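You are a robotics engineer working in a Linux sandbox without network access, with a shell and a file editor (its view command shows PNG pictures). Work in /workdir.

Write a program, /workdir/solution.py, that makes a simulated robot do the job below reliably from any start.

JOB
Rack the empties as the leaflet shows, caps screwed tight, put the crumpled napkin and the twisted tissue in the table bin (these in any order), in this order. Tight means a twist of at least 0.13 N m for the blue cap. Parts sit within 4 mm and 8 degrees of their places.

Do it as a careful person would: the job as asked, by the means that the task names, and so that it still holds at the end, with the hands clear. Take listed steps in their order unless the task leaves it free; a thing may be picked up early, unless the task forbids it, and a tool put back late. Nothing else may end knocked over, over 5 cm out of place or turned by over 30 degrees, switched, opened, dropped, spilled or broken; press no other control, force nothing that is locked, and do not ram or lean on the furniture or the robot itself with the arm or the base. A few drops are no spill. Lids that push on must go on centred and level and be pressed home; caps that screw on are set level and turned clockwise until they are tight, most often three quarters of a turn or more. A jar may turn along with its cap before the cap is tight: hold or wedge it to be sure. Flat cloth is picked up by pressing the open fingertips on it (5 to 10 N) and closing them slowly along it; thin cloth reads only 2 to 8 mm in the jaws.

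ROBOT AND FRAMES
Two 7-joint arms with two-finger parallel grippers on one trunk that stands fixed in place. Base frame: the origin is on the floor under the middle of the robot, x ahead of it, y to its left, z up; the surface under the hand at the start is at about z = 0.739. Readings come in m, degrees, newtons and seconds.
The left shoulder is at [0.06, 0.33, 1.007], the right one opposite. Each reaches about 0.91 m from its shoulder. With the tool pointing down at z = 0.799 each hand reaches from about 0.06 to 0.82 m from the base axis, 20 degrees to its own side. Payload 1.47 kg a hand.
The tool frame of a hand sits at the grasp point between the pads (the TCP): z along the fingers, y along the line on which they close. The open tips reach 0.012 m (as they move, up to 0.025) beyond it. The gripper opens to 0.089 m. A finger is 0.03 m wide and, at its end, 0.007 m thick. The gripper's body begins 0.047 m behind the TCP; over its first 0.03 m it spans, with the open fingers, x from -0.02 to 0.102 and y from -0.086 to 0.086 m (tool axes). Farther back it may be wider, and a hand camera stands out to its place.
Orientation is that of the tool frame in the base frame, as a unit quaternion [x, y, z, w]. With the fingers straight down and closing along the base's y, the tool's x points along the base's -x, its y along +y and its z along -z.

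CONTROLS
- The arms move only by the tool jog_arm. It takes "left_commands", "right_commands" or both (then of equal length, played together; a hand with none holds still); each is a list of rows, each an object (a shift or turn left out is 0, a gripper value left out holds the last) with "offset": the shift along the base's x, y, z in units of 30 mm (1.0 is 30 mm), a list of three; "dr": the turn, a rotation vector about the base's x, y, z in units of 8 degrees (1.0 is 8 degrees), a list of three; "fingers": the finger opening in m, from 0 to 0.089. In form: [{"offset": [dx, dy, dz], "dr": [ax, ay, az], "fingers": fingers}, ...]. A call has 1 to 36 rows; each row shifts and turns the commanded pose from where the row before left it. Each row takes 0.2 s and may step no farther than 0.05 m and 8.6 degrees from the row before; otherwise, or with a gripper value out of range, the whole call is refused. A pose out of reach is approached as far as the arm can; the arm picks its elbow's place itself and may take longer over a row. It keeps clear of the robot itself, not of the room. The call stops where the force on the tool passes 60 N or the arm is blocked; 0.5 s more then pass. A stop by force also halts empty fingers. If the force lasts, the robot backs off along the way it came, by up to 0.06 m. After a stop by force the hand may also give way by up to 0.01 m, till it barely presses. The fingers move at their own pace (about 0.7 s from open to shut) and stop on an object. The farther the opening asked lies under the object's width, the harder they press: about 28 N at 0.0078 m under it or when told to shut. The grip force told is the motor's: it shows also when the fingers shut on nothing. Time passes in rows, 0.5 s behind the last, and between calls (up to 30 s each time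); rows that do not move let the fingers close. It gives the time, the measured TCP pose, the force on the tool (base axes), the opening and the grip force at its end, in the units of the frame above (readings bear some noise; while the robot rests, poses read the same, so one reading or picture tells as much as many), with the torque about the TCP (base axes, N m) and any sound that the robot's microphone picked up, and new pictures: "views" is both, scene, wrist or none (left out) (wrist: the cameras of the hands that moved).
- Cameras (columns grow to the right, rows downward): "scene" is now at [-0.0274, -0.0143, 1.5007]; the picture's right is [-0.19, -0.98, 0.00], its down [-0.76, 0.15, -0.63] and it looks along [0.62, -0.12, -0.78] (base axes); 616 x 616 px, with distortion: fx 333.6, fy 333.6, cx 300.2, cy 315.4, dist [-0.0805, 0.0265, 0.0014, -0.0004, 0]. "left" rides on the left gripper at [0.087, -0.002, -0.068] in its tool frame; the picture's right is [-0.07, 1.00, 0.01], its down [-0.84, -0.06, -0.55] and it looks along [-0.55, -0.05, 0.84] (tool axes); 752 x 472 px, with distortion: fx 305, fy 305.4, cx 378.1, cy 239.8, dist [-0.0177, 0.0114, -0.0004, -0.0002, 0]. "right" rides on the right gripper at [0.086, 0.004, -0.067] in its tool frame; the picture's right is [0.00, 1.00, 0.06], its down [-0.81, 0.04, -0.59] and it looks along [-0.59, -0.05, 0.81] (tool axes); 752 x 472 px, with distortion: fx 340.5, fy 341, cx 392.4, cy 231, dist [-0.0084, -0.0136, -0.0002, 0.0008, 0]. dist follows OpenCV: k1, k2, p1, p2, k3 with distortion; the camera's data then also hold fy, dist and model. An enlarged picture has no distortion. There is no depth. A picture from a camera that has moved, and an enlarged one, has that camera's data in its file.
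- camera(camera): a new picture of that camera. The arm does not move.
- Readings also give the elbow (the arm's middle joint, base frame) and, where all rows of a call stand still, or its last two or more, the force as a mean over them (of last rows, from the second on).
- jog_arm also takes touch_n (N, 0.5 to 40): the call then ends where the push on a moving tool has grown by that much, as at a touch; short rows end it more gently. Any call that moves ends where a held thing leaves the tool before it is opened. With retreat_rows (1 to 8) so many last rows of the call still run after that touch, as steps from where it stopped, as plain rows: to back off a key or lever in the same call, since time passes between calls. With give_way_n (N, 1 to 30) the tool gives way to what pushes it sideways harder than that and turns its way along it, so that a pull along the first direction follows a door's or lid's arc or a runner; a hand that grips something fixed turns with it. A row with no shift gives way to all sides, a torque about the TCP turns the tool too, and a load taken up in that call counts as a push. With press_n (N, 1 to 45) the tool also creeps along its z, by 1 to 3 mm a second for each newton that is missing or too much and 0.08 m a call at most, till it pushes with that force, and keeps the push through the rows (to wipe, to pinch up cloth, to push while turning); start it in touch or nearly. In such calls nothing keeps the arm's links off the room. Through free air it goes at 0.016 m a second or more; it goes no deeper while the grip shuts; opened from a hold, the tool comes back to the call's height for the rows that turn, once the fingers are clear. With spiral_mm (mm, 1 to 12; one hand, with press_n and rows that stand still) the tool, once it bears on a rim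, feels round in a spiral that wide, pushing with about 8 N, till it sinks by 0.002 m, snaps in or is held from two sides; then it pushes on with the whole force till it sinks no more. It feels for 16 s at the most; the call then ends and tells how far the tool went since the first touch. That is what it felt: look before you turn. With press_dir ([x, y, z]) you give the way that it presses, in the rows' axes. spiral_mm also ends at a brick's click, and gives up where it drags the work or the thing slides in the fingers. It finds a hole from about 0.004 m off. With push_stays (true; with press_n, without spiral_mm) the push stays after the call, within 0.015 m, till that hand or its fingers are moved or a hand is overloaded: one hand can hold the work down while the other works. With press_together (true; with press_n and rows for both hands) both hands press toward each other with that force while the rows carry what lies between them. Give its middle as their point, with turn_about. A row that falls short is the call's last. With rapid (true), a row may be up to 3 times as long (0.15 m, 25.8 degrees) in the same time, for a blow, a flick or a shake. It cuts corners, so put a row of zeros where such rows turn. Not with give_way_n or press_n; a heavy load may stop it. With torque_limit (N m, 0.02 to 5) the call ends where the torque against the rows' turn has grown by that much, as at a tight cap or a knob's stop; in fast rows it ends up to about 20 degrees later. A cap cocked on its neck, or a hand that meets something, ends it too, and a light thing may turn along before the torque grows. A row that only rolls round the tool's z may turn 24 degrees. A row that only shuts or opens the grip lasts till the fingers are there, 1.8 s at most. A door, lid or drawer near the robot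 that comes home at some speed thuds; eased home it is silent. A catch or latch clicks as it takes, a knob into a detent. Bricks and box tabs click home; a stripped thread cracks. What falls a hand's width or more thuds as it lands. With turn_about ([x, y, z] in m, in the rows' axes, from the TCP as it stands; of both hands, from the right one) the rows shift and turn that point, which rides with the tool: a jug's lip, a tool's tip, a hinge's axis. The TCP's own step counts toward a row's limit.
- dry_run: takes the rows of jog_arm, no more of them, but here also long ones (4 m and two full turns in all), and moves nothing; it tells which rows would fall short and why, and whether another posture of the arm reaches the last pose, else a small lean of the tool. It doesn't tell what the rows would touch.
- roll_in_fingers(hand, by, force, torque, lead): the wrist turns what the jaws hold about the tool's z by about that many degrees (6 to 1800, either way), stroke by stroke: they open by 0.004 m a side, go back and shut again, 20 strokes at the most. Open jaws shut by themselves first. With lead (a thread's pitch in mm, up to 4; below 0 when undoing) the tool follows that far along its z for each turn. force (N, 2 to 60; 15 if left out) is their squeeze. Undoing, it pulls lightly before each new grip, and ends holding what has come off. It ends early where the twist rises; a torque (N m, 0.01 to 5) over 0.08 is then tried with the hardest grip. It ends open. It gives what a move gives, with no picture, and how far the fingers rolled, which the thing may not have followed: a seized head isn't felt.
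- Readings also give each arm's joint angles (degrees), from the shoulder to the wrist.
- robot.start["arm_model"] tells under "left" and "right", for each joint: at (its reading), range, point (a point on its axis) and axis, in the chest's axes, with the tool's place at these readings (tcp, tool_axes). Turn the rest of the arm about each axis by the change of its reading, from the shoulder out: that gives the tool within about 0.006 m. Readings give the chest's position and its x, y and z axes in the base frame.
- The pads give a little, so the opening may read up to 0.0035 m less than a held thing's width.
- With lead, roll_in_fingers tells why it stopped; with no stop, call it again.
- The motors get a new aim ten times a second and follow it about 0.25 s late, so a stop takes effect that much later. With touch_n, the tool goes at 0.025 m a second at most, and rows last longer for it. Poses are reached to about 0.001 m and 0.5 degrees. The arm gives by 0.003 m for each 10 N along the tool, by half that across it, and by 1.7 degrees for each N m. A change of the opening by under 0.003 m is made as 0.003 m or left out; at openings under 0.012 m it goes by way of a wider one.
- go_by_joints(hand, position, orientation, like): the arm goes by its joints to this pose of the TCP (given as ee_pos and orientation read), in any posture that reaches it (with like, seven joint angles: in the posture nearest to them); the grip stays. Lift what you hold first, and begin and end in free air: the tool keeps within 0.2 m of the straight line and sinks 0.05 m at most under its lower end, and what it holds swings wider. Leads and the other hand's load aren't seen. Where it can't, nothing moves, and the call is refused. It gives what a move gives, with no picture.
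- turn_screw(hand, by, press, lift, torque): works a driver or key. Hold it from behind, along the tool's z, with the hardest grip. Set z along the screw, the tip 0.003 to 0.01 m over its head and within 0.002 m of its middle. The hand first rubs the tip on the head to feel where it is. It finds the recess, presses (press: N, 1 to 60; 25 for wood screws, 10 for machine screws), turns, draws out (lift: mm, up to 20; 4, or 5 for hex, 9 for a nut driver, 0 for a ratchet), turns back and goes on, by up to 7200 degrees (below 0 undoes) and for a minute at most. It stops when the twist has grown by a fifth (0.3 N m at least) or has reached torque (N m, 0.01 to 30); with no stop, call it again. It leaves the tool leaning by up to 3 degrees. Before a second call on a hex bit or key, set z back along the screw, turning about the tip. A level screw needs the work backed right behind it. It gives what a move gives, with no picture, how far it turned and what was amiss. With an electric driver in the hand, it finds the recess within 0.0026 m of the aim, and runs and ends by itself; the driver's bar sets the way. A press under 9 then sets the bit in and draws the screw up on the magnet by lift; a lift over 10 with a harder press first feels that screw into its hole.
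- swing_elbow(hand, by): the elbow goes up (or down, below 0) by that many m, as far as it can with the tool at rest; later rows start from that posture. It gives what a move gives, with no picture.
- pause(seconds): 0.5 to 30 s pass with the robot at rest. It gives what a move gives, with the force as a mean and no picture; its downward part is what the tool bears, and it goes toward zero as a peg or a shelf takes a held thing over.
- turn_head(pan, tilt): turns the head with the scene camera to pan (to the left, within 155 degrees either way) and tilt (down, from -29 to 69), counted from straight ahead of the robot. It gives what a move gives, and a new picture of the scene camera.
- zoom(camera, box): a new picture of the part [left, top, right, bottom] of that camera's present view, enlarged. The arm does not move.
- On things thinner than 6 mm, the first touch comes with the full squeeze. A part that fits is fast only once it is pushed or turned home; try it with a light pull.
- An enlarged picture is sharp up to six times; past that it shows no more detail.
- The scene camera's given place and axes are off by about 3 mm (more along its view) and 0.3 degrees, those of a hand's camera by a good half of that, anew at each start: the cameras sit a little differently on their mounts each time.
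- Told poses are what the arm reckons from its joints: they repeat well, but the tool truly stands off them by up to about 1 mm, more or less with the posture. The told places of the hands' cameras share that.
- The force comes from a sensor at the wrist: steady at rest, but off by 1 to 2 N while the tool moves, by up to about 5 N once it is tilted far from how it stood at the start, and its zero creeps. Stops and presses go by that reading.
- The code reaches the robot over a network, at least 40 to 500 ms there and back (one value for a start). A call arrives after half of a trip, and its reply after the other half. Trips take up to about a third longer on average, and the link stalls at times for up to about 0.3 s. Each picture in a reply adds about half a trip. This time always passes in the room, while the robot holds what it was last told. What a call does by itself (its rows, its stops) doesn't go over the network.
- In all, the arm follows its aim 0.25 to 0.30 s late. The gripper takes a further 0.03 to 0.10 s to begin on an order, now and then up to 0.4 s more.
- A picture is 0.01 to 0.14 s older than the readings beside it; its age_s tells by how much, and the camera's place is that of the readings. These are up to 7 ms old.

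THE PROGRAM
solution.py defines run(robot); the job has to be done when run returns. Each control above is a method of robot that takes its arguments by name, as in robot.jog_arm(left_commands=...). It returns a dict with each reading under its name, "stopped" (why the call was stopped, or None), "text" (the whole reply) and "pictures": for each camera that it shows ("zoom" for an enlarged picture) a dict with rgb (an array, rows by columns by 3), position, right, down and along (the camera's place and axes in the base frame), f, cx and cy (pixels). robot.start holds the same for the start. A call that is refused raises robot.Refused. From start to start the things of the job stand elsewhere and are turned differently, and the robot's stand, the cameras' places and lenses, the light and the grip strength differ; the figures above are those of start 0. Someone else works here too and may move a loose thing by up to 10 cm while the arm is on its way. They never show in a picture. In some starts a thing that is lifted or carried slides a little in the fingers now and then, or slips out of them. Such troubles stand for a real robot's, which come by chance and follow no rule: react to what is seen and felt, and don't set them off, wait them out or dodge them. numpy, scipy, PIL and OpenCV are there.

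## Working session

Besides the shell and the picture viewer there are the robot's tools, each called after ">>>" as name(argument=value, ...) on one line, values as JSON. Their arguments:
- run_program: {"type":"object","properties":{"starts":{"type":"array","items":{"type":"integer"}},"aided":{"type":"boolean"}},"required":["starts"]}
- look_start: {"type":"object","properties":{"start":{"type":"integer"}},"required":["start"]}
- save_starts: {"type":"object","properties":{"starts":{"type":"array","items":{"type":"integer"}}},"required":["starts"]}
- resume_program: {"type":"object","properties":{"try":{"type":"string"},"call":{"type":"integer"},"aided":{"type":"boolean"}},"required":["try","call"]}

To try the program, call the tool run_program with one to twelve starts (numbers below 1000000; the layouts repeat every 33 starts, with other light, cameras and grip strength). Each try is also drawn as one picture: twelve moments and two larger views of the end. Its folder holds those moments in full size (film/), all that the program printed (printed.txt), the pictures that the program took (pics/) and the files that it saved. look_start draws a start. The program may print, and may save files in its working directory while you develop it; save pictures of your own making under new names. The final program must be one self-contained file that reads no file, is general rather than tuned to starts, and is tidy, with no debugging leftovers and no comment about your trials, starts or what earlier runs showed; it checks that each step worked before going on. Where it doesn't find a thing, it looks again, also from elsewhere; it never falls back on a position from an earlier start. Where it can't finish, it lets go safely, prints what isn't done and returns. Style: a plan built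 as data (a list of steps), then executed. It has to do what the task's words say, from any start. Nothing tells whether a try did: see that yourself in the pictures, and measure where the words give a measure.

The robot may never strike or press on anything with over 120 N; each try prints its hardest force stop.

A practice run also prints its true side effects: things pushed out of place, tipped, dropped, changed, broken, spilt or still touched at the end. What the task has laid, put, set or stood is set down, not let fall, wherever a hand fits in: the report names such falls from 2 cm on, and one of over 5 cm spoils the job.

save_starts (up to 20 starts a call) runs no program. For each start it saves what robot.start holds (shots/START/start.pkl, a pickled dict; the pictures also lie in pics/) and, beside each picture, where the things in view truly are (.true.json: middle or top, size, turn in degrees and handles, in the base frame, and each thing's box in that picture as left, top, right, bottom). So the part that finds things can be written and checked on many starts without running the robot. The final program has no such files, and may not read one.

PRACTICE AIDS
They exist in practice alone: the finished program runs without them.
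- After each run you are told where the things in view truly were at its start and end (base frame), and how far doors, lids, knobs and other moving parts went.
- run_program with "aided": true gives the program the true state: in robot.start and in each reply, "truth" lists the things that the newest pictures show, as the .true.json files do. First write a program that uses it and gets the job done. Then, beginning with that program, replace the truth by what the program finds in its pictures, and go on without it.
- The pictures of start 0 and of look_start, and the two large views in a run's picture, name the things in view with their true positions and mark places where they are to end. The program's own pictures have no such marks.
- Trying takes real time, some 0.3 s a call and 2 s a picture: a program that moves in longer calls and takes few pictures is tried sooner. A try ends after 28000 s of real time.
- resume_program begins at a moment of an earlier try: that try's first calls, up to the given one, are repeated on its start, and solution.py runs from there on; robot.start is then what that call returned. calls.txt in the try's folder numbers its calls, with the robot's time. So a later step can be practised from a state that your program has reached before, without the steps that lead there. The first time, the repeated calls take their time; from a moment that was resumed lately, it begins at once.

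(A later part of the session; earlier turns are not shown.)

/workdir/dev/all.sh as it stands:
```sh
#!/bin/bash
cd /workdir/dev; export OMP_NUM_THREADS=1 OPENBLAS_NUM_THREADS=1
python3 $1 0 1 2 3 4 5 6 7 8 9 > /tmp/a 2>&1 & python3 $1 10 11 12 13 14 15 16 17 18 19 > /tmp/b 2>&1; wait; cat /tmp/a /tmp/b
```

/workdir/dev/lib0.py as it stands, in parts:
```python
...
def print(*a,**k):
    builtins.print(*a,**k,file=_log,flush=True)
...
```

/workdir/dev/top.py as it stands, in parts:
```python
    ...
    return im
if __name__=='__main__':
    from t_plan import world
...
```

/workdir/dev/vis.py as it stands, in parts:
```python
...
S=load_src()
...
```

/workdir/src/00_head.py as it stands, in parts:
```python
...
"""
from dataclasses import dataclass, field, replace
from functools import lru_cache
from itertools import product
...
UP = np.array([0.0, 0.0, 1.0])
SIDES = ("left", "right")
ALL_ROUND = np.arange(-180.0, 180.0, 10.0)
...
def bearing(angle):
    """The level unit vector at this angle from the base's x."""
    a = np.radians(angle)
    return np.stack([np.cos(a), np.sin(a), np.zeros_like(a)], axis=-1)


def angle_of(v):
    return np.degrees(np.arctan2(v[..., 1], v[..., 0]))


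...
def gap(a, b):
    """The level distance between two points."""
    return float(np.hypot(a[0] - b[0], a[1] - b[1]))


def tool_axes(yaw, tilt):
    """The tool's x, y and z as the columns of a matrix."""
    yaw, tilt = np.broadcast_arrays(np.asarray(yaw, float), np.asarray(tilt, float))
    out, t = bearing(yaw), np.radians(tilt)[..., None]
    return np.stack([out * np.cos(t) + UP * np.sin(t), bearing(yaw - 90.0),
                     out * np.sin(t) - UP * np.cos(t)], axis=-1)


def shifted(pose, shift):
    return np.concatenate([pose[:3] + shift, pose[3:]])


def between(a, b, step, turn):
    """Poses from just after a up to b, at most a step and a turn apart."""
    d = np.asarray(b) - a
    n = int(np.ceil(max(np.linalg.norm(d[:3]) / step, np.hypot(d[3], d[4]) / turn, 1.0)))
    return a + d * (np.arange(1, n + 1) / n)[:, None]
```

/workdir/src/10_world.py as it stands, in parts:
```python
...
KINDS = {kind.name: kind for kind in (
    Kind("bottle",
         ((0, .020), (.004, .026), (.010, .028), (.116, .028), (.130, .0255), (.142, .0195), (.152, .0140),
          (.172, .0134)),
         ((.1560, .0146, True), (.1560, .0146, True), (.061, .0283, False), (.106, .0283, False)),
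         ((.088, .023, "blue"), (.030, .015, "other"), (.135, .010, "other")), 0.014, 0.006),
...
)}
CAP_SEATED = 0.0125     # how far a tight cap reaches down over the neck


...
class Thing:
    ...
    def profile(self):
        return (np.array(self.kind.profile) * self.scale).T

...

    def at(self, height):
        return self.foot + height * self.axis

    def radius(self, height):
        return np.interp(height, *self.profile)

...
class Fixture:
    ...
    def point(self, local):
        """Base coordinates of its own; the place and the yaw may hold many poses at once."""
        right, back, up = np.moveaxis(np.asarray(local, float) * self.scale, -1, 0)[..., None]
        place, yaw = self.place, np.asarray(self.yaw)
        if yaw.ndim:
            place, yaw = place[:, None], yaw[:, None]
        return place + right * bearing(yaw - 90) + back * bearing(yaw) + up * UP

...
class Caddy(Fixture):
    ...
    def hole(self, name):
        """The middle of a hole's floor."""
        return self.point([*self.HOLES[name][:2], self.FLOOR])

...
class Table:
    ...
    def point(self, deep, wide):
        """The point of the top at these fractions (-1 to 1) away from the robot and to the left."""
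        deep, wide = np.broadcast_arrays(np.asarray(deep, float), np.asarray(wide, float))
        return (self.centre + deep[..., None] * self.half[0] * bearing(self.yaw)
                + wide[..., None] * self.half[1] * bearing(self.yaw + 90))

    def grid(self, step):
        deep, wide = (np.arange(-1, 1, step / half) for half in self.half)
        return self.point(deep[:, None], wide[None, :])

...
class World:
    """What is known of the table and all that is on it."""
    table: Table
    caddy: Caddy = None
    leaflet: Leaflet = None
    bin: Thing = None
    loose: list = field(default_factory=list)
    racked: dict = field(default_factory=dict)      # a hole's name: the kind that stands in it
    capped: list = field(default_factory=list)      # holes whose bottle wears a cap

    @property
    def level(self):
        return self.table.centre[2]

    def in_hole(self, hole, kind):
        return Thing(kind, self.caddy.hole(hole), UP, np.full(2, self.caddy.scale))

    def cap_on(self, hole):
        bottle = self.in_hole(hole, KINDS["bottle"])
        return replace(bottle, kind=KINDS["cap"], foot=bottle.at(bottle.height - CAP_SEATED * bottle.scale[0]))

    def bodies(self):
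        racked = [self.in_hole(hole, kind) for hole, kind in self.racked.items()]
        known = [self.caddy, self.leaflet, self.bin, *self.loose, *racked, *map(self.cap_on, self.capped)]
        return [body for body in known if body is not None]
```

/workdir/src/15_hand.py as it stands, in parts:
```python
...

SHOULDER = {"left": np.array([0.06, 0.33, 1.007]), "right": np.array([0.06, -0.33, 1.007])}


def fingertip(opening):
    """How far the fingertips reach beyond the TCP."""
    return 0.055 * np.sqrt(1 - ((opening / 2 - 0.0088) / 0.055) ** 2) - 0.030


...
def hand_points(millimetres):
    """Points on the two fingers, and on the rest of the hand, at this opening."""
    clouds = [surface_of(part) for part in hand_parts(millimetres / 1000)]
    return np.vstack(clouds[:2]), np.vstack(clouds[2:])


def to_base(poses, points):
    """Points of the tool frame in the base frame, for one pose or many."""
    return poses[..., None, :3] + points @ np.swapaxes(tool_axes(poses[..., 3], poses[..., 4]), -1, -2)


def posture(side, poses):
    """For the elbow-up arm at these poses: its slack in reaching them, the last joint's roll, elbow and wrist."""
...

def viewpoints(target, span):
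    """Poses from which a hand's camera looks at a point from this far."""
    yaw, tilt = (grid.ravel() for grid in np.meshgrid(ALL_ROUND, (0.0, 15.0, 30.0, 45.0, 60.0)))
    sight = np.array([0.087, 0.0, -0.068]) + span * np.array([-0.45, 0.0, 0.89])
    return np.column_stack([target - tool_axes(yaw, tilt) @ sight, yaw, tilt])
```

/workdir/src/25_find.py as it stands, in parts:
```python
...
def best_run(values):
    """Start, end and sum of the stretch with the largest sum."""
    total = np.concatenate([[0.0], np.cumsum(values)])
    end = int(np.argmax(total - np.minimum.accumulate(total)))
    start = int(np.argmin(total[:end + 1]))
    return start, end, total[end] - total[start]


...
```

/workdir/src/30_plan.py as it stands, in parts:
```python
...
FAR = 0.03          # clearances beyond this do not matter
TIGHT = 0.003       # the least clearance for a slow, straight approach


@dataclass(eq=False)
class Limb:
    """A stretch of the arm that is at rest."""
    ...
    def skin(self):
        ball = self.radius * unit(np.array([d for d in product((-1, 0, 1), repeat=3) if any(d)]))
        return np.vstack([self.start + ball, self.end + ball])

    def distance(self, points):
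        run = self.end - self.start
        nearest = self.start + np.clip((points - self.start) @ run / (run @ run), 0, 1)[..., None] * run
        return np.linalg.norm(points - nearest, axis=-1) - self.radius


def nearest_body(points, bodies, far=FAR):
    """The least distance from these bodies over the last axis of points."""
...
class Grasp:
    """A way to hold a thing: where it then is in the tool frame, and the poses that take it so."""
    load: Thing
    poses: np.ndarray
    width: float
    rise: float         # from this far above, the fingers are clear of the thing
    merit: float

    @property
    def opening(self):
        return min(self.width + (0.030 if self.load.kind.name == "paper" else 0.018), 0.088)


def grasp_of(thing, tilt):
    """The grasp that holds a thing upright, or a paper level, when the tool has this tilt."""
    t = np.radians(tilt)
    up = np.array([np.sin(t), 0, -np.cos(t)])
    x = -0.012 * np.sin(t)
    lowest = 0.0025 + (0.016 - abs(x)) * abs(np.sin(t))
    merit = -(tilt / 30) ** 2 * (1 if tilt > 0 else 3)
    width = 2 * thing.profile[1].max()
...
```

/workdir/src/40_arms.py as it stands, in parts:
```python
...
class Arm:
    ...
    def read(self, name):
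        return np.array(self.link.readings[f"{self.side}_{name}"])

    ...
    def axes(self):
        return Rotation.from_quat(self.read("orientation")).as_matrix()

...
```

View /workdir/out/a.png

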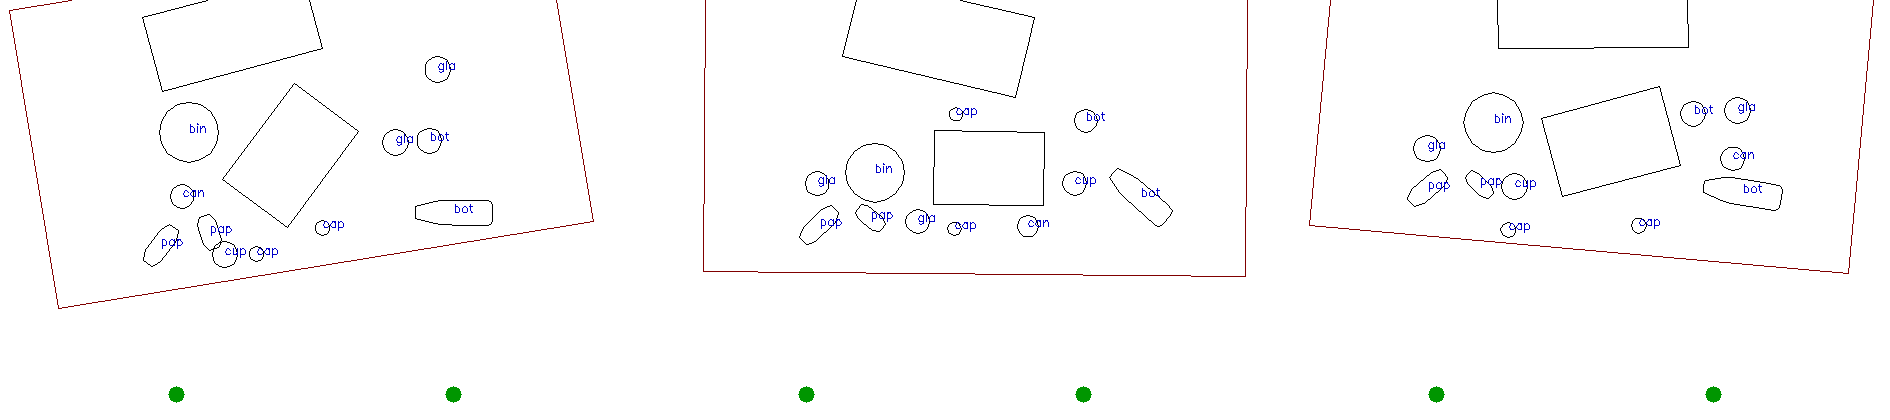

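```bash
cd /workdir && python3 - <<'E'
p='src/30_plan.py'; s=open(p).read()
head=s[:s.index('@dataclass\nclass Space:')]
head=head.replace('''TIGHT = 0.003       # the least clearance for a slow, straight approach
''','''TIGHT = 0.003       # the least clearance for a slow, straight approach
''')
body='''def lookout(table, side):
    """Where a hand waits: high above the table, its camera on its own half of it."""
    away = table.point(-0.2, 0.45 if side == "left" else -0.45) - SHOULDER[side]
    yaw = angle_of(away)
    x, y, _ = SHOULDER[side] + 0.35 * bearing(yaw)
    return np.array([x, y, 1.30, yaw, 27 + np.degrees(np.arctan2(np.hypot(*away[:2]) - 0.35, 0.68))])


class Space:
    """The room that one arm moves in while the other waits."""

    def __init__(self, world, side, without=None):
        self.side, self.table = side, world.table
        other = SIDES[side == "left"]
        waiting = lookout(world.table, other)
        *_, elbow, wrist = posture(other, waiting)
        self.bodies = [body for body in world.bodies() if body is not without]
        self.bodies += [Limb(elbow, wrist, 0.07), Limb(wrist, waiting[:3], 0.11)]

    def clearance(self, poses, opening, load=None, between_fingers=None):
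        """How clear hand, forearm and load keep in each pose; -1 where the arm does not reach it."""
        slack, _, elbow, wrist = posture(self.side, poses)
        able = slack > -0.010
        fingers, rest = (to_base(poses[able], cloud) for cloud in hand_points(round(opening * 1000)))
        forearm = elbow[able][:, None] + np.linspace(0.3, 1, 6)[:, None] * (wrist - elbow)[able][:, None]
        if load:
            fingers = np.concatenate([fingers, to_base(poses[able], load.skin())], axis=1)
        hand, floor = np.concatenate([fingers, rest], axis=1), self.table.centre[2]
        clear = np.full(len(poses), -1.0)
        clear[able] = np.min([
            nearest_body(hand, self.bodies),
            nearest_body(rest, [between_fingers] if between_fingers else []) + 0.004,
            nearest_body(forearm, self.bodies, 0.1) - 0.07,
            np.minimum(self.table.distance(hand).min(-1), self.table.distance(forearm).min(-1) - 0.07),
            np.minimum(rest[..., 2].min(-1) - 0.004, fingers[..., 2].min(-1) + 0.015) - floor], axis=0)
        return clear

    def column_clearance(self, poses, opening, rise, between_fingers=None, slack=0.0):
        """The least clearance on the way straight down to each pose from this far above."""
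        column = poses[:, None] + np.linspace(0, rise, 4)[:, None] * [0, 0, 1, 0, 0]
        able = posture(self.side, column)[0].min(-1) > slack
        clear = np.full(len(poses), -1.0)
        clear[able] = self.clearance(column[able].reshape(-1, 5), opening, None, between_fingers).reshape(-1, 4).min(-1)
        return clear

    def windings(self, poses):
        """These poses with their yaw counted in each way that the last joint might allow, clockwise."""
        poses = np.vstack([poses + [0, 0, 0, turn, 0] for turn in (-360, 0, 360)])
        poses = poses[np.abs(poses[:, 3] - angle_of(poses[:, :3] - SHOULDER[self.side])) < 200]
        return poses[np.argsort(-poses[:, 3], kind="stable")]

    def best_pose(self, poses, opening, rise, between_fingers=None):
        """The pose that is best come down on from this far above, and its merit."""
        poses = self.windings(poses)
        clear = self.column_clearance(poses, opening, rise, between_fingers)
        merit = np.interp(clear, [TIGHT, 0.008, 0.02], [-6, -2, 0]) - (posture(self.side, poses)[1] / 140) ** 2
        best = np.argmax(np.where(clear >= TIGHT, merit, -np.inf))
        return (poses[best], merit[best]) if clear[best] >= TIGHT else (None, -np.inf)

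    def viewpoints(self, target, span):
        """Clear poses from which the hand's camera looks at a point from this far."""
        yaw, tilt = (grid.ravel() for grid in np.meshgrid(ALL_ROUND, (0.0, 15.0, 30.0, 45.0, 60.0)))
        sight = np.array([0.087, 0.0, -0.068]) + span * np.array([-0.45, 0.0, 0.89])
        poses = self.windings(np.column_stack([target - tool_axes(yaw, tilt) @ sight, yaw, tilt]))
        return poses[(self.clearance(poses, WIDE_OPEN) >= FAR) & (posture(self.side, poses)[0] > 0)]

    def waypoints(self, start, goal, laden):
        """Poses that a route may turn at: above its ends, nearer to the shoulder and round about it."""
        shoulder, nodes = SHOULDER[self.side], []
        tilts = {start[4], goal[4]} | (set() if laden else {20.0})
        for end in (start, goal):
            ahead, span = float(angle_of(end[:3] - shoulder)), gap(end, shoulder)
            places = [(0, min(span, most)) for most in (span, 0.60, 0.52, 0.42)] + [(-14, span), (14, span)]
            for (swing, reach), yaw, tilt, height in product(places, {start[3], goal[3], ahead}, tilts,
                                                             (0, 0.12, 0.19, 0.26, 0.33, 0.41)):
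                x, y, _ = shoulder + reach * bearing(ahead + swing)
                nodes.append([x, y, max(end[2], self.table.centre[2] + height), yaw, tilt])
        return np.unique(np.round(nodes, 4), axis=0)

    def route(self, start, goal, opening, load=None):
        """The corners of a short, clear way between two poses, with as wide a berth as can be had; or None."""
        ends = np.array([start, goal])
        at_ends = self.clearance(ends, opening, load)

        def passable(berth, a, b):
            poses = between(a, b, 0.012, 6.0)
            away = np.linalg.norm((poses[:, None] - ends) * [1, 1, 1, 0.001, 0.001], axis=-1)
            needed = np.where(away < 0.1, at_ends - 0.002 + 0.12 * away, berth).min(-1, initial=berth)
            return all((self.clearance(poses[k::3], opening, load) >= needed[k::3]).all() for k in range(3))

        if at_ends[1] < 0:
            return None
        if passable(0.028, start, goal):
            return ends[1:]
        nodes = self.waypoints(start, goal, bool(load))
        clear = self.clearance(nodes, opening, load)
        for berth in (0.028, 0.015, 0.006):
            way = shortest_way(np.vstack([ends, nodes[clear > berth]]), partial(passable, berth))
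            if way is not None:
                return way
        return None


def shortest_way(nodes, passable):
    """The corners of the shortest way from the first node to the second whose legs are all passable."""
    cost = np.linalg.norm((nodes[:, None] - nodes) * [1, 1, 1, 0.002, 0.002], axis=-1) + 0.05
    passed = set()
    for _ in range(600):
        before, path = dijkstra(cost, indices=1, return_predecessors=True)[1], [0]
        if before[0] < 0:
            break
        while path[-1] != 1:
            path.append(before[path[-1]])
        for leg in zip(path, path[1:]):
            if leg not in passed and not passable(*nodes[list(leg)]):
                cost[leg] = cost[leg[::-1]] = np.inf
                break
            passed.add(leg)
        else:
            return nodes[path[1:]]
    return None


def carried(load, place, axes):
    """A load, which is given in the tool frame, in the base frame."""
    return replace(load, foot=place + load.foot @ axes.T, axis=load.axis @ axes.T)


def as_load(thing, place, axes):
    return replace(thing, foot=(thing.foot - place) @ axes, axis=thing.axis @ axes)


def pose_with(load, foot, yaws, tilt=None):
    """The poses that bring a load's foot to a point, one for each yaw; the load upright unless a tilt is given."""
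    yaws = np.atleast_1d(yaws)
    if tilt is None:
        tilt = np.degrees(np.arctan2(load.axis[0], -load.axis[2]))
    return np.column_stack([foot - tool_axes(yaws, tilt) @ load.foot, yaws, np.full(len(yaws), tilt)])


@dataclass
class Grasp:
    """A way to hold a thing: where it then is in the tool frame, and the poses that take it so."""
    tilt: float         # the tool's tilt at which the thing stands upright
    load: Thing
    poses: np.ndarray
    width: float
    rise: float         # from this far above, the fingers are clear of the thing
    merit: float

    @property
    def opening(self):
        return min(self.width + (0.026 if self.load.kind.name == "paper" else 0.018), WIDE_OPEN)

    @property
    def release(self):
        """The opening at which the thing is let go."""
        return self.width + (0.004 if self.load.kind.name == "paper" else 0.010)


def grasp_of(thing, tilt):
    """The grasp in which a thing stands upright, or a paper lies level, when the tool has this tilt."""
    t = np.radians(tilt)
    up = np.array([np.sin(t), 0, -np.cos(t)])
    merit = -(tilt / 30) ** 2 * (1 if tilt > 0 else 3)
    width = 2 * thing.profile[1].max()
    if thing.kind.name == "paper":
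        foot = np.array([0, 0, fingertip(PAPER_PINCH)]) - (0.002 + 0.016 * abs(np.sin(t))) * up
        load = Thing(thing.kind, foot, up, np.array([2 * PAPER_MIDDLE, thing.height / 2]))
        yaws = angle_of(thing.axis) + np.array([0, 180])
        return Grasp(tilt, load, pose_with(load, thing.middle - PAPER_MIDDLE * UP, yaws), width, 0.065, merit)
    if thing.upright:
        x = -0.012 * np.sin(t)
        level = max(thing.height - thing.kind.bite, 0.0025 + (0.016 - abs(x)) * abs(np.sin(t)))
        width = 2 * thing.radius(np.linspace(level, thing.height)).max()
        load = replace(thing, foot=np.array([x, 0, fingertip(width)]) - level * up, axis=up)
        return Grasp(tilt, load, pose_with(load, thing.foot, ALL_ROUND), width, thing.height - level + 0.035, merit)
    load = replace(thing, foot=np.array([0, 0, 0.008]) - 0.58 * thing.height * up, axis=up)
    yaw, lean = (angle_of(thing.axis), tilt - 90) if tilt > 0 else (angle_of(thing.axis) + 180, tilt + 90)
    return Grasp(tilt, load, pose_with(load, thing.foot, yaw, lean), width, 0.08, -((abs(tilt) - 55) / 30) ** 2)


def picks(world, thing):
    """Each way to take a thing: the space, the grasp, the pose and their merit."""
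    tilts = (-75, -65, -55, -45, 55, 65, 75) if thing.toppled else (0, 8, 16, 24, 32, 40, 48, 56, -10, -20, -30)
    spaces = [Space(world, side, thing) for side in SIDES]
    for tilt, space in product(tilts, spaces):
        grasp = grasp_of(thing, float(tilt))
        pose, merit = space.best_pose(grasp.poses, grasp.opening, grasp.rise, thing)
        if pose is not None:
            yield space, grasp, pose, grasp.merit + merit


@dataclass
class Stand:
    """A landing: the thing is to stand upright on a point, come down on from some way above."""
    foot: np.ndarray
    rise: float = 0.05

    def pose(self, space, grasp):
        """The best pose to let go in, and its merit."""
        stood = replace(grasp.load, foot=self.foot, axis=UP)
        return space.best_pose(pose_with(grasp.load, self.foot, ALL_ROUND), grasp.release,
                               max(self.rise, grasp.rise - 0.015), stood)


class Neck(Stand):
    """A landing on a bottle's neck, from where the hand can turn clockwise as far as may be."""

    def stroke(self, space, grasp):
        """The poses of the longest turn round the neck."""
        poses = space.windings(pose_with(grasp.load, self.foot, ALL_ROUND))
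        free = (space.column_clearance(poses, grasp.opening, self.rise) > 0.008) & (posture(space.side, poses)[0] > 0.01)
        first, last, _ = best_run(np.where(free, 1.0, -100.0))
        return poses[first:last]

    def pose(self, space, grasp):
        poses = self.stroke(space, grasp)
        return (poses[0], -20 / len(poses)) if len(poses) > 4 else (None, -np.inf)


@dataclass
class Drop:
    """A landing inside the bin, as far down as the hand fits."""
    bin: Thing
    rise: float = 0.10

    @property
    def foot(self):
        return self.bin.foot

    def pose(self, space, grasp):
        for depth in (0.050, 0.040, 0.030, 0.020, 0.005):
            poses = np.array([[*self.bin.at(self.bin.height - depth), yaw, tilt]
                              for yaw in ALL_ROUND[::2] for tilt in (0, 15, 30, 45)])
            poses[:, :3] -= 0.015 * tool_axes(poses[:, 3], poses[:, 4])[..., 2] * [1, 1, 0]
            pose, merit = space.best_pose(poses, grasp.release, self.rise)
            if pose is not None:
                return pose, merit / 3 + 100 * (depth - 0.05)
        return None, -np.inf


@dataclass
class Transfer:
    """How one hand takes a thing and brings it to a landing."""
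    side: str
    thing: Thing
    grasp: Grasp
    pick: np.ndarray
    landing: object


def best_transfer(world, things, landing):
    """The best way to bring one of these things to a landing, or None."""
    found, best = [], -np.inf
    for thing in things:
        for space, grasp, pick, taking in picks(world, thing):
            place, leaving = landing.pose(space, grasp) if taking > best - 1.5 else (None, 0)
            if place is not None:
                best = max(best, taking + leaving)
                found.append((taking + leaving, space, place, Transfer(space.side, thing, grasp, pick, landing)))
    for _, space, place, transfer in sorted(found, key=lambda entry: -entry[0])[:4]:
        grasp = transfer.grasp
        if space.route(raised(transfer.pick, grasp.rise), raised(place, landing.rise), grasp.width, grasp.load) is not None:
            return transfer
    return None


def free_spots(world, origin, goal, without=None):
    """Points of the table with room round them, those on the way from an origin to a goal first."""
    spots = world.table.grid(0.025)[3:-3, 3:-3].reshape(-1, 3)
    others = [body for body in world.bodies() if body is not without]
    room = nearest_body(spots[:, None] + np.array([0.01, 0.03, 0.12])[:, None] * UP, others, 0.11)
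    reach = np.sort([np.linalg.norm((spots - shoulder)[:, :2], axis=1) for shoulder in SHOULDER.values()], axis=0)
    detour = np.linalg.norm(spots - origin, axis=1) + np.linalg.norm(spots - goal, axis=1)
    merit = np.where((room > 0.05) & (reach[0] < 0.66) & (reach[0] > 0.36),
                     10 * room - 0.5 * detour - 2 * np.maximum(reach[1] - 0.66, 0), -np.inf)
    for _ in range(12):
        spot = spots[np.argmax(merit)]
        if np.isfinite(merit.max()):
            yield spot
        merit[np.linalg.norm(spots - spot, axis=1) < 0.06] = -np.inf


def relay(world, thing, onward=None):
    """A way to set a thing down on a free spot; if a landing is given, one from which it can go on to that."""
    for spot in free_spots(world, thing.middle, onward.foot if onward else thing.middle, thing if onward else None):
        stood = thing.set_down(spot)
        after = replace(world, loose=[stood if other is thing else other for other in world.loose])
        transfer = best_transfer(world, [thing], Stand(spot))
        if transfer and (onward is None or best_transfer(after, [stood], onward)):
            return transfer
    return None


def next_transfer(world, name, landing):
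    """What to move next so that a thing of this name gets to its landing: the thing, or what hems it in."""
    things = [thing for thing in world.loose if thing.kind.name == name]
    transfer = best_transfer(world, [thing for thing in things if not thing.toppled], landing)
    for thing in things:
        transfer = transfer or (any(picks(world, thing)) and relay(world, thing, landing))
    for thing in things if not transfer else ():
        def hindrance(other):
            rest = replace(world, loose=[loose for loose in world.loose if loose is not other])
            return not any(picks(rest, thing)), gap(other.middle, thing.middle)

        neighbours = [other for other in world.loose if other is not thing and gap(other.middle, thing.middle) < 0.16]
        for other in sorted(neighbours, key=hindrance):
            transfer = transfer or relay(world, other)
    return transfer or None


'''
open(p,'w').write(head+body)

p='src/00_head.py'; s=open(p).read()
s=s.replace('from functools import lru_cache','from functools import lru_cache, partial')
s=s.replace('''def shifted(pose, shift):
    return np.concatenate([pose[:3] + shift, pose[3:]])
''','''def raised(pose, rise):
    return pose + [0, 0, rise, 0, 0]
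''')
s=s.replace('from dataclasses import','from collections import Counter\nfrom dataclasses import')
open(p,'w').write(s)

p='src/15_hand.py'; s=open(p).read()
s=s[:s.index('def viewpoints')]
s=s.replace('''"right": np.array([0.06, -0.33, 1.007])}
''','''"right": np.array([0.06, -0.33, 1.007])}
WIDE_OPEN = 0.088
''')
open(p,'w').write(s)

p='src/10_world.py'; s=open(p).read()
s=s.replace('''CAP_SEATED = 0.0125     # how far a tight cap reaches down over the neck
''','''CAP_SET, CAP_SEATED = 0.009, 0.0125     # how far a cap reaches down over the neck: set on, and tight
PAPER_MIDDLE = 0.015                    # the height of a paper's middle above the table
PAPER_PINCH = 0.012                     # the opening that holds a paper
''')
s=s.replace('''    def at(self, height):
''','''    @property
    def toppled(self):
        return not self.upright and self.kind.name != "paper"

    def set_down(self, spot, yaw=0.0):
        """The thing standing on a spot; a paper lies there, along this bearing."""
        if self.kind.name == "paper":
            return replace(self, foot=spot + PAPER_MIDDLE * UP - bearing(yaw) * self.height / 2, axis=bearing(yaw))
        return replace(self, foot=spot, axis=UP)

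    def at(self, height):
''')
s=s.replace('''    def in_hole(self, hole, kind):
        return Thing(kind, self.caddy.hole(hole), UP, np.full(2, self.caddy.scale))

    def cap_on(self, hole):
        bottle = self.in_hole(hole, KINDS["bottle"])
        return replace(bottle, kind=KINDS["cap"], foot=bottle.at(bottle.height - CAP_SEATED * bottle.scale[0]))

    def bodies(self):
        racked = [self.in_hole(hole, kind) for hole, kind in self.racked.items()]
        known = [self.caddy, self.leaflet, self.bin, *self.loose, *racked, *map(self.cap_on, self.capped)]
        return [body for body in known if body is not None]
''','''    def racked(self, step):
        """The thing of a step as it sits when the step is done."""
        thing = Thing(KINDS[step.thing], self.caddy.hole(step.hole), UP, np.full(2, self.caddy.scale))
        if step.thing == "cap":
            thing.foot = thing.at((KINDS["bottle"].profile[-1][0] - CAP_SEATED) * self.caddy.scale)
        return thing

    def bodies(self):
        racked = [self.racked(step) for step in self.done if step.hole]
        return [body for body in (self.caddy, self.leaflet, self.bin, *self.loose, *racked) if body is not None]
''')
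s=s.replace('''    racked: dict = field(default_factory=dict)      # a hole's name: the kind that stands in it
    capped: list = field(default_factory=list)      # holes whose bottle wears a cap
''','''    done: list = field(default_factory=list)        # steps of the plan
''')
open(p,'w').write(s)
E
cat > src/05_steps.py <<'E'
# ---------------------------------------------------------------------------------------------
# The plan
# ---------------------------------------------------------------------------------------------

@dataclass(frozen=True, eq=False)
class Step:
    action: str         # the method of Job that carries it out
    thing: str = None
    hole: str = None    # of the caddy, as seen by one who reads the leaflet

    def __str__(self):
        return " ".join(filter(None, (self.action.replace("_", " "), self.thing, self.hole and f"({self.hole})")))


PLAN = [
    Step("get_bearings"),
    Step("free_the_hemmed_in"),
    Step("rack", "bottle", "back left"),
    Step("rack", "bottle", "back middle"),
    Step("screw_on", "cap", "back left"),
    Step("screw_on", "cap", "back middle"),
    Step("rack", "can", "back right"),
    Step("rack", "glass", "front left"),
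    Step("rack", "glass", "front middle"),
    Step("rack", "cup", "front right"),
    Step("throw_away", "paper"),
    Step("throw_away", "paper"),
    Step("look_it_over"),
]


E
cat > dev/t_plan.py <<'E'
from vis import *
import pickle,os
from dataclasses import replace
def world(L):
    w=pickle.load(open(f'/workdir/out/w{L}.pkl','rb')); w.done=[]
    for t in w.loose+[w.bin]: t.kind=S.KINDS[t.kind.name]
    return w
if __name__=='__main__':
  for L in map(int,sys.argv[1:]):
    w=world(L); t0=time.time(); out=f'{L:2d}'
    def do(tr):
        w.loose.remove(tr.thing)
        return f'{tr.thing.kind.name[:2]}-{tr.side[0]}{tr.grasp.tilt:.0f}'
    for i,st in enumerate(S.PLAN):
        later=replace(w,loose=[],done=S.PLAN[:i])
        for th in [t for t in w.loose if t.kind.name==st.thing and not any(S.picks(later,t))]:
            tr=S.relay(w,th); out+=' early:'+(do(tr) if tr else 'FAIL')
            if tr: w.loose.append(th.set_down(tr.landing.foot))
    for st in S.PLAN:
        if not st.thing: continue
        landing=S.Drop(w.bin) if st.thing=='paper' else S.Neck(w.racked(st).foot,0.04) if st.thing=='cap' else S.Stand(w.racked(st).foot,0.06)
        out+=' '
        for _ in range(4):
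            tr=S.next_transfer(w,st.thing,landing)
            if tr is None: out+='FAIL'; break
            out+=do(tr)
            if st.thing=='cap' and tr.landing is landing: out+=f'/{10*len(landing.stroke(S.Space(w,tr.side),tr.grasp))-10}'
            if tr.landing is landing: break
            w.loose.append(tr.thing.set_down(tr.landing.foot)); out+='>'
        w.done.append(st)
    print(out,round(time.time()-t0),flush=True)
E
dev/all.sh t_plan.py
```

```text
Traceback (most recent call last):
  File "/workdir/dev/t_plan.py", line 21, in <module>
    landing=S.Drop(w.bin) if st.thing=='paper' else S.Neck(w.racked(st).foot,0.04) if st.thing=='cap' else S.Stand(w.racked(st).foot,0.06)
                                                                                                                   ~~~~~~~~^^^^
TypeError: 'dict' object is not callable
Traceback (most recent call last):
  File "/workdir/dev/t_plan.py", line 21, in <module>
    landing=S.Drop(w.bin) if st.thing=='paper' else S.Neck(w.racked(st).foot,0.04) if st.thing=='cap' else S.Stand(w.racked(st).foot,0.06)
                                                                                                                   ~~~~~~~~^^^^
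TypeError: 'dict' object is not callable
```

```bash
cd /workdir && sed -i "s/; w.done=\[\]/; w.done=[]; w.__dict__.pop('racked',0)/" dev/t_plan.py && dev/all.sh t_plan.py
```

```text
 0 bo-r8 bo-r-65>bo-r0 ca-r8/120 ca-r0/290 ca-r0 gl-r8 gl-l16 cu-l32 pa-l0 pa-l0 20
 1 bo-r0 bo-r-55>bo-r0 ca-r0/280 ca-r16/270 ca-l32 gl-r0 gl-r0 cu-l8 pa-l16 pa-l-10 20
 2 bo-r8 bo-r-55>bo-r0 ca-l16/120 ca-r0/280 ca-r16 gl-r0 gl-l8 cu-r16 pa-l0 pa-r0 23
 3 bo-r16 bo-l-65>bo-l0 ca-l0/280 ca-l0/280 ca-l16 gl-r16 gl-r24 cu-r8 pa-l0 pa-l0 22
 4 bo-r16 bo-r-65>bo-r0 ca-r16/90 ca-r0/280 ca-r0 gl-r8 gl-l32 cu-r16 pa-l8 pa-l-20 18
 5 bo-r8 bo-l-65>bo-r16 ca-r8/120 ca-r16/110 ca-r16 gl-l16 gl-r8 cu-r8 pa-l0 pa-l0 17
 6 bo-r48 bo-l-55>bo-l16 ca-l16/120 ca-l8/100 ca-r8 gl-l8 gl-l0 cu-r0 pa-l0 pa-l0 23
 7 bo-r0 bo-l-55>bo-r0 ca-r0/280 ca-r16/270 ca-r0 gl-l-10 gl-r0 cu-r0 pa-l0 pa-l0 26
 8 bo-r16 bo-r-65>bo-r8 ca-l16/130 ca-r0/280 ca-r0 gl-l16 gl-r16 cu-l16 pa-l0 pa-l0 18
 9 bo-l0 bo-r75>bo-l8 ca-l0/280 ca-l16/130 ca-r32 gl-l8 gl-l8 cu-r32 pa-l0 pa-l8 22
10 early:ca-r8 bo-r0 bo-r-55>bo-r0 ca-r0/280 ca-r8/280 ca-r0 gl-r0 gl-l-10 cu-r8 pa-l16 pa-l32 20
11 bo-l24 bo-r-55>bo-r16 ca-l24/70 ca-r16/90 ca-r24 gl-r16 gl-r0 cu-l8 pa-l0 pa-l0 16
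12 bo-r16 ca-r0>bo-r-65>bo-r16 ca-l16/120 ca-r16/120 ca-r8 gl-r8 gl-l8 cu-r8 pa-l0 pa-l0 22
13 bo-r8 bo-r-65>bo-r0 ca-r0/280 ca-r-10/300 ca-r0 gl-r8 gl-r40 cu-r16 pa-r16 pa-l24>pa-r0 18
14 bo-r0 bo-r-55>bo-r8 ca-r0/290 ca-r0/280 ca-r8 gl-r0 gl-r16 cu-r0 pa-r0 pa-l0>pa-r0 18
15 bo-r8 bo-r-65>bo-r0 ca-l0/280 ca-r0/280 ca-r0 gl-r8 gl-l0 cu-r8 pa-l16 pa-l-10 24
16 bo-r24 bo-r-65>bo-r8 ca-l8/110 ca-r16/130 ca-r0 gl-r8 gl-r16 cu-l8 pa-l0 pa-l0 22
17 bo-r16 bo-r-55>bo-r16 ca-r24/110 ca-r16/80 ca-l16>ca-r16 gl-l-10 gl-r24 cu-r8 pa-l0 pa-l0 16
18 bo-r24 bo-r-55>bo-r8 ca-r24/80 ca-r16/120 ca-l40>ca-r0 gl-r8 gl-r8 cu-r0 pa-l0 pa-l24 18
19 bo-l24 bo-r-55>bo-r0 ca-l0/280 ca-r0/280 ca-r0 gl-l0 gl-r16 cu-l8 pa-l8 pa-l-10 21
```

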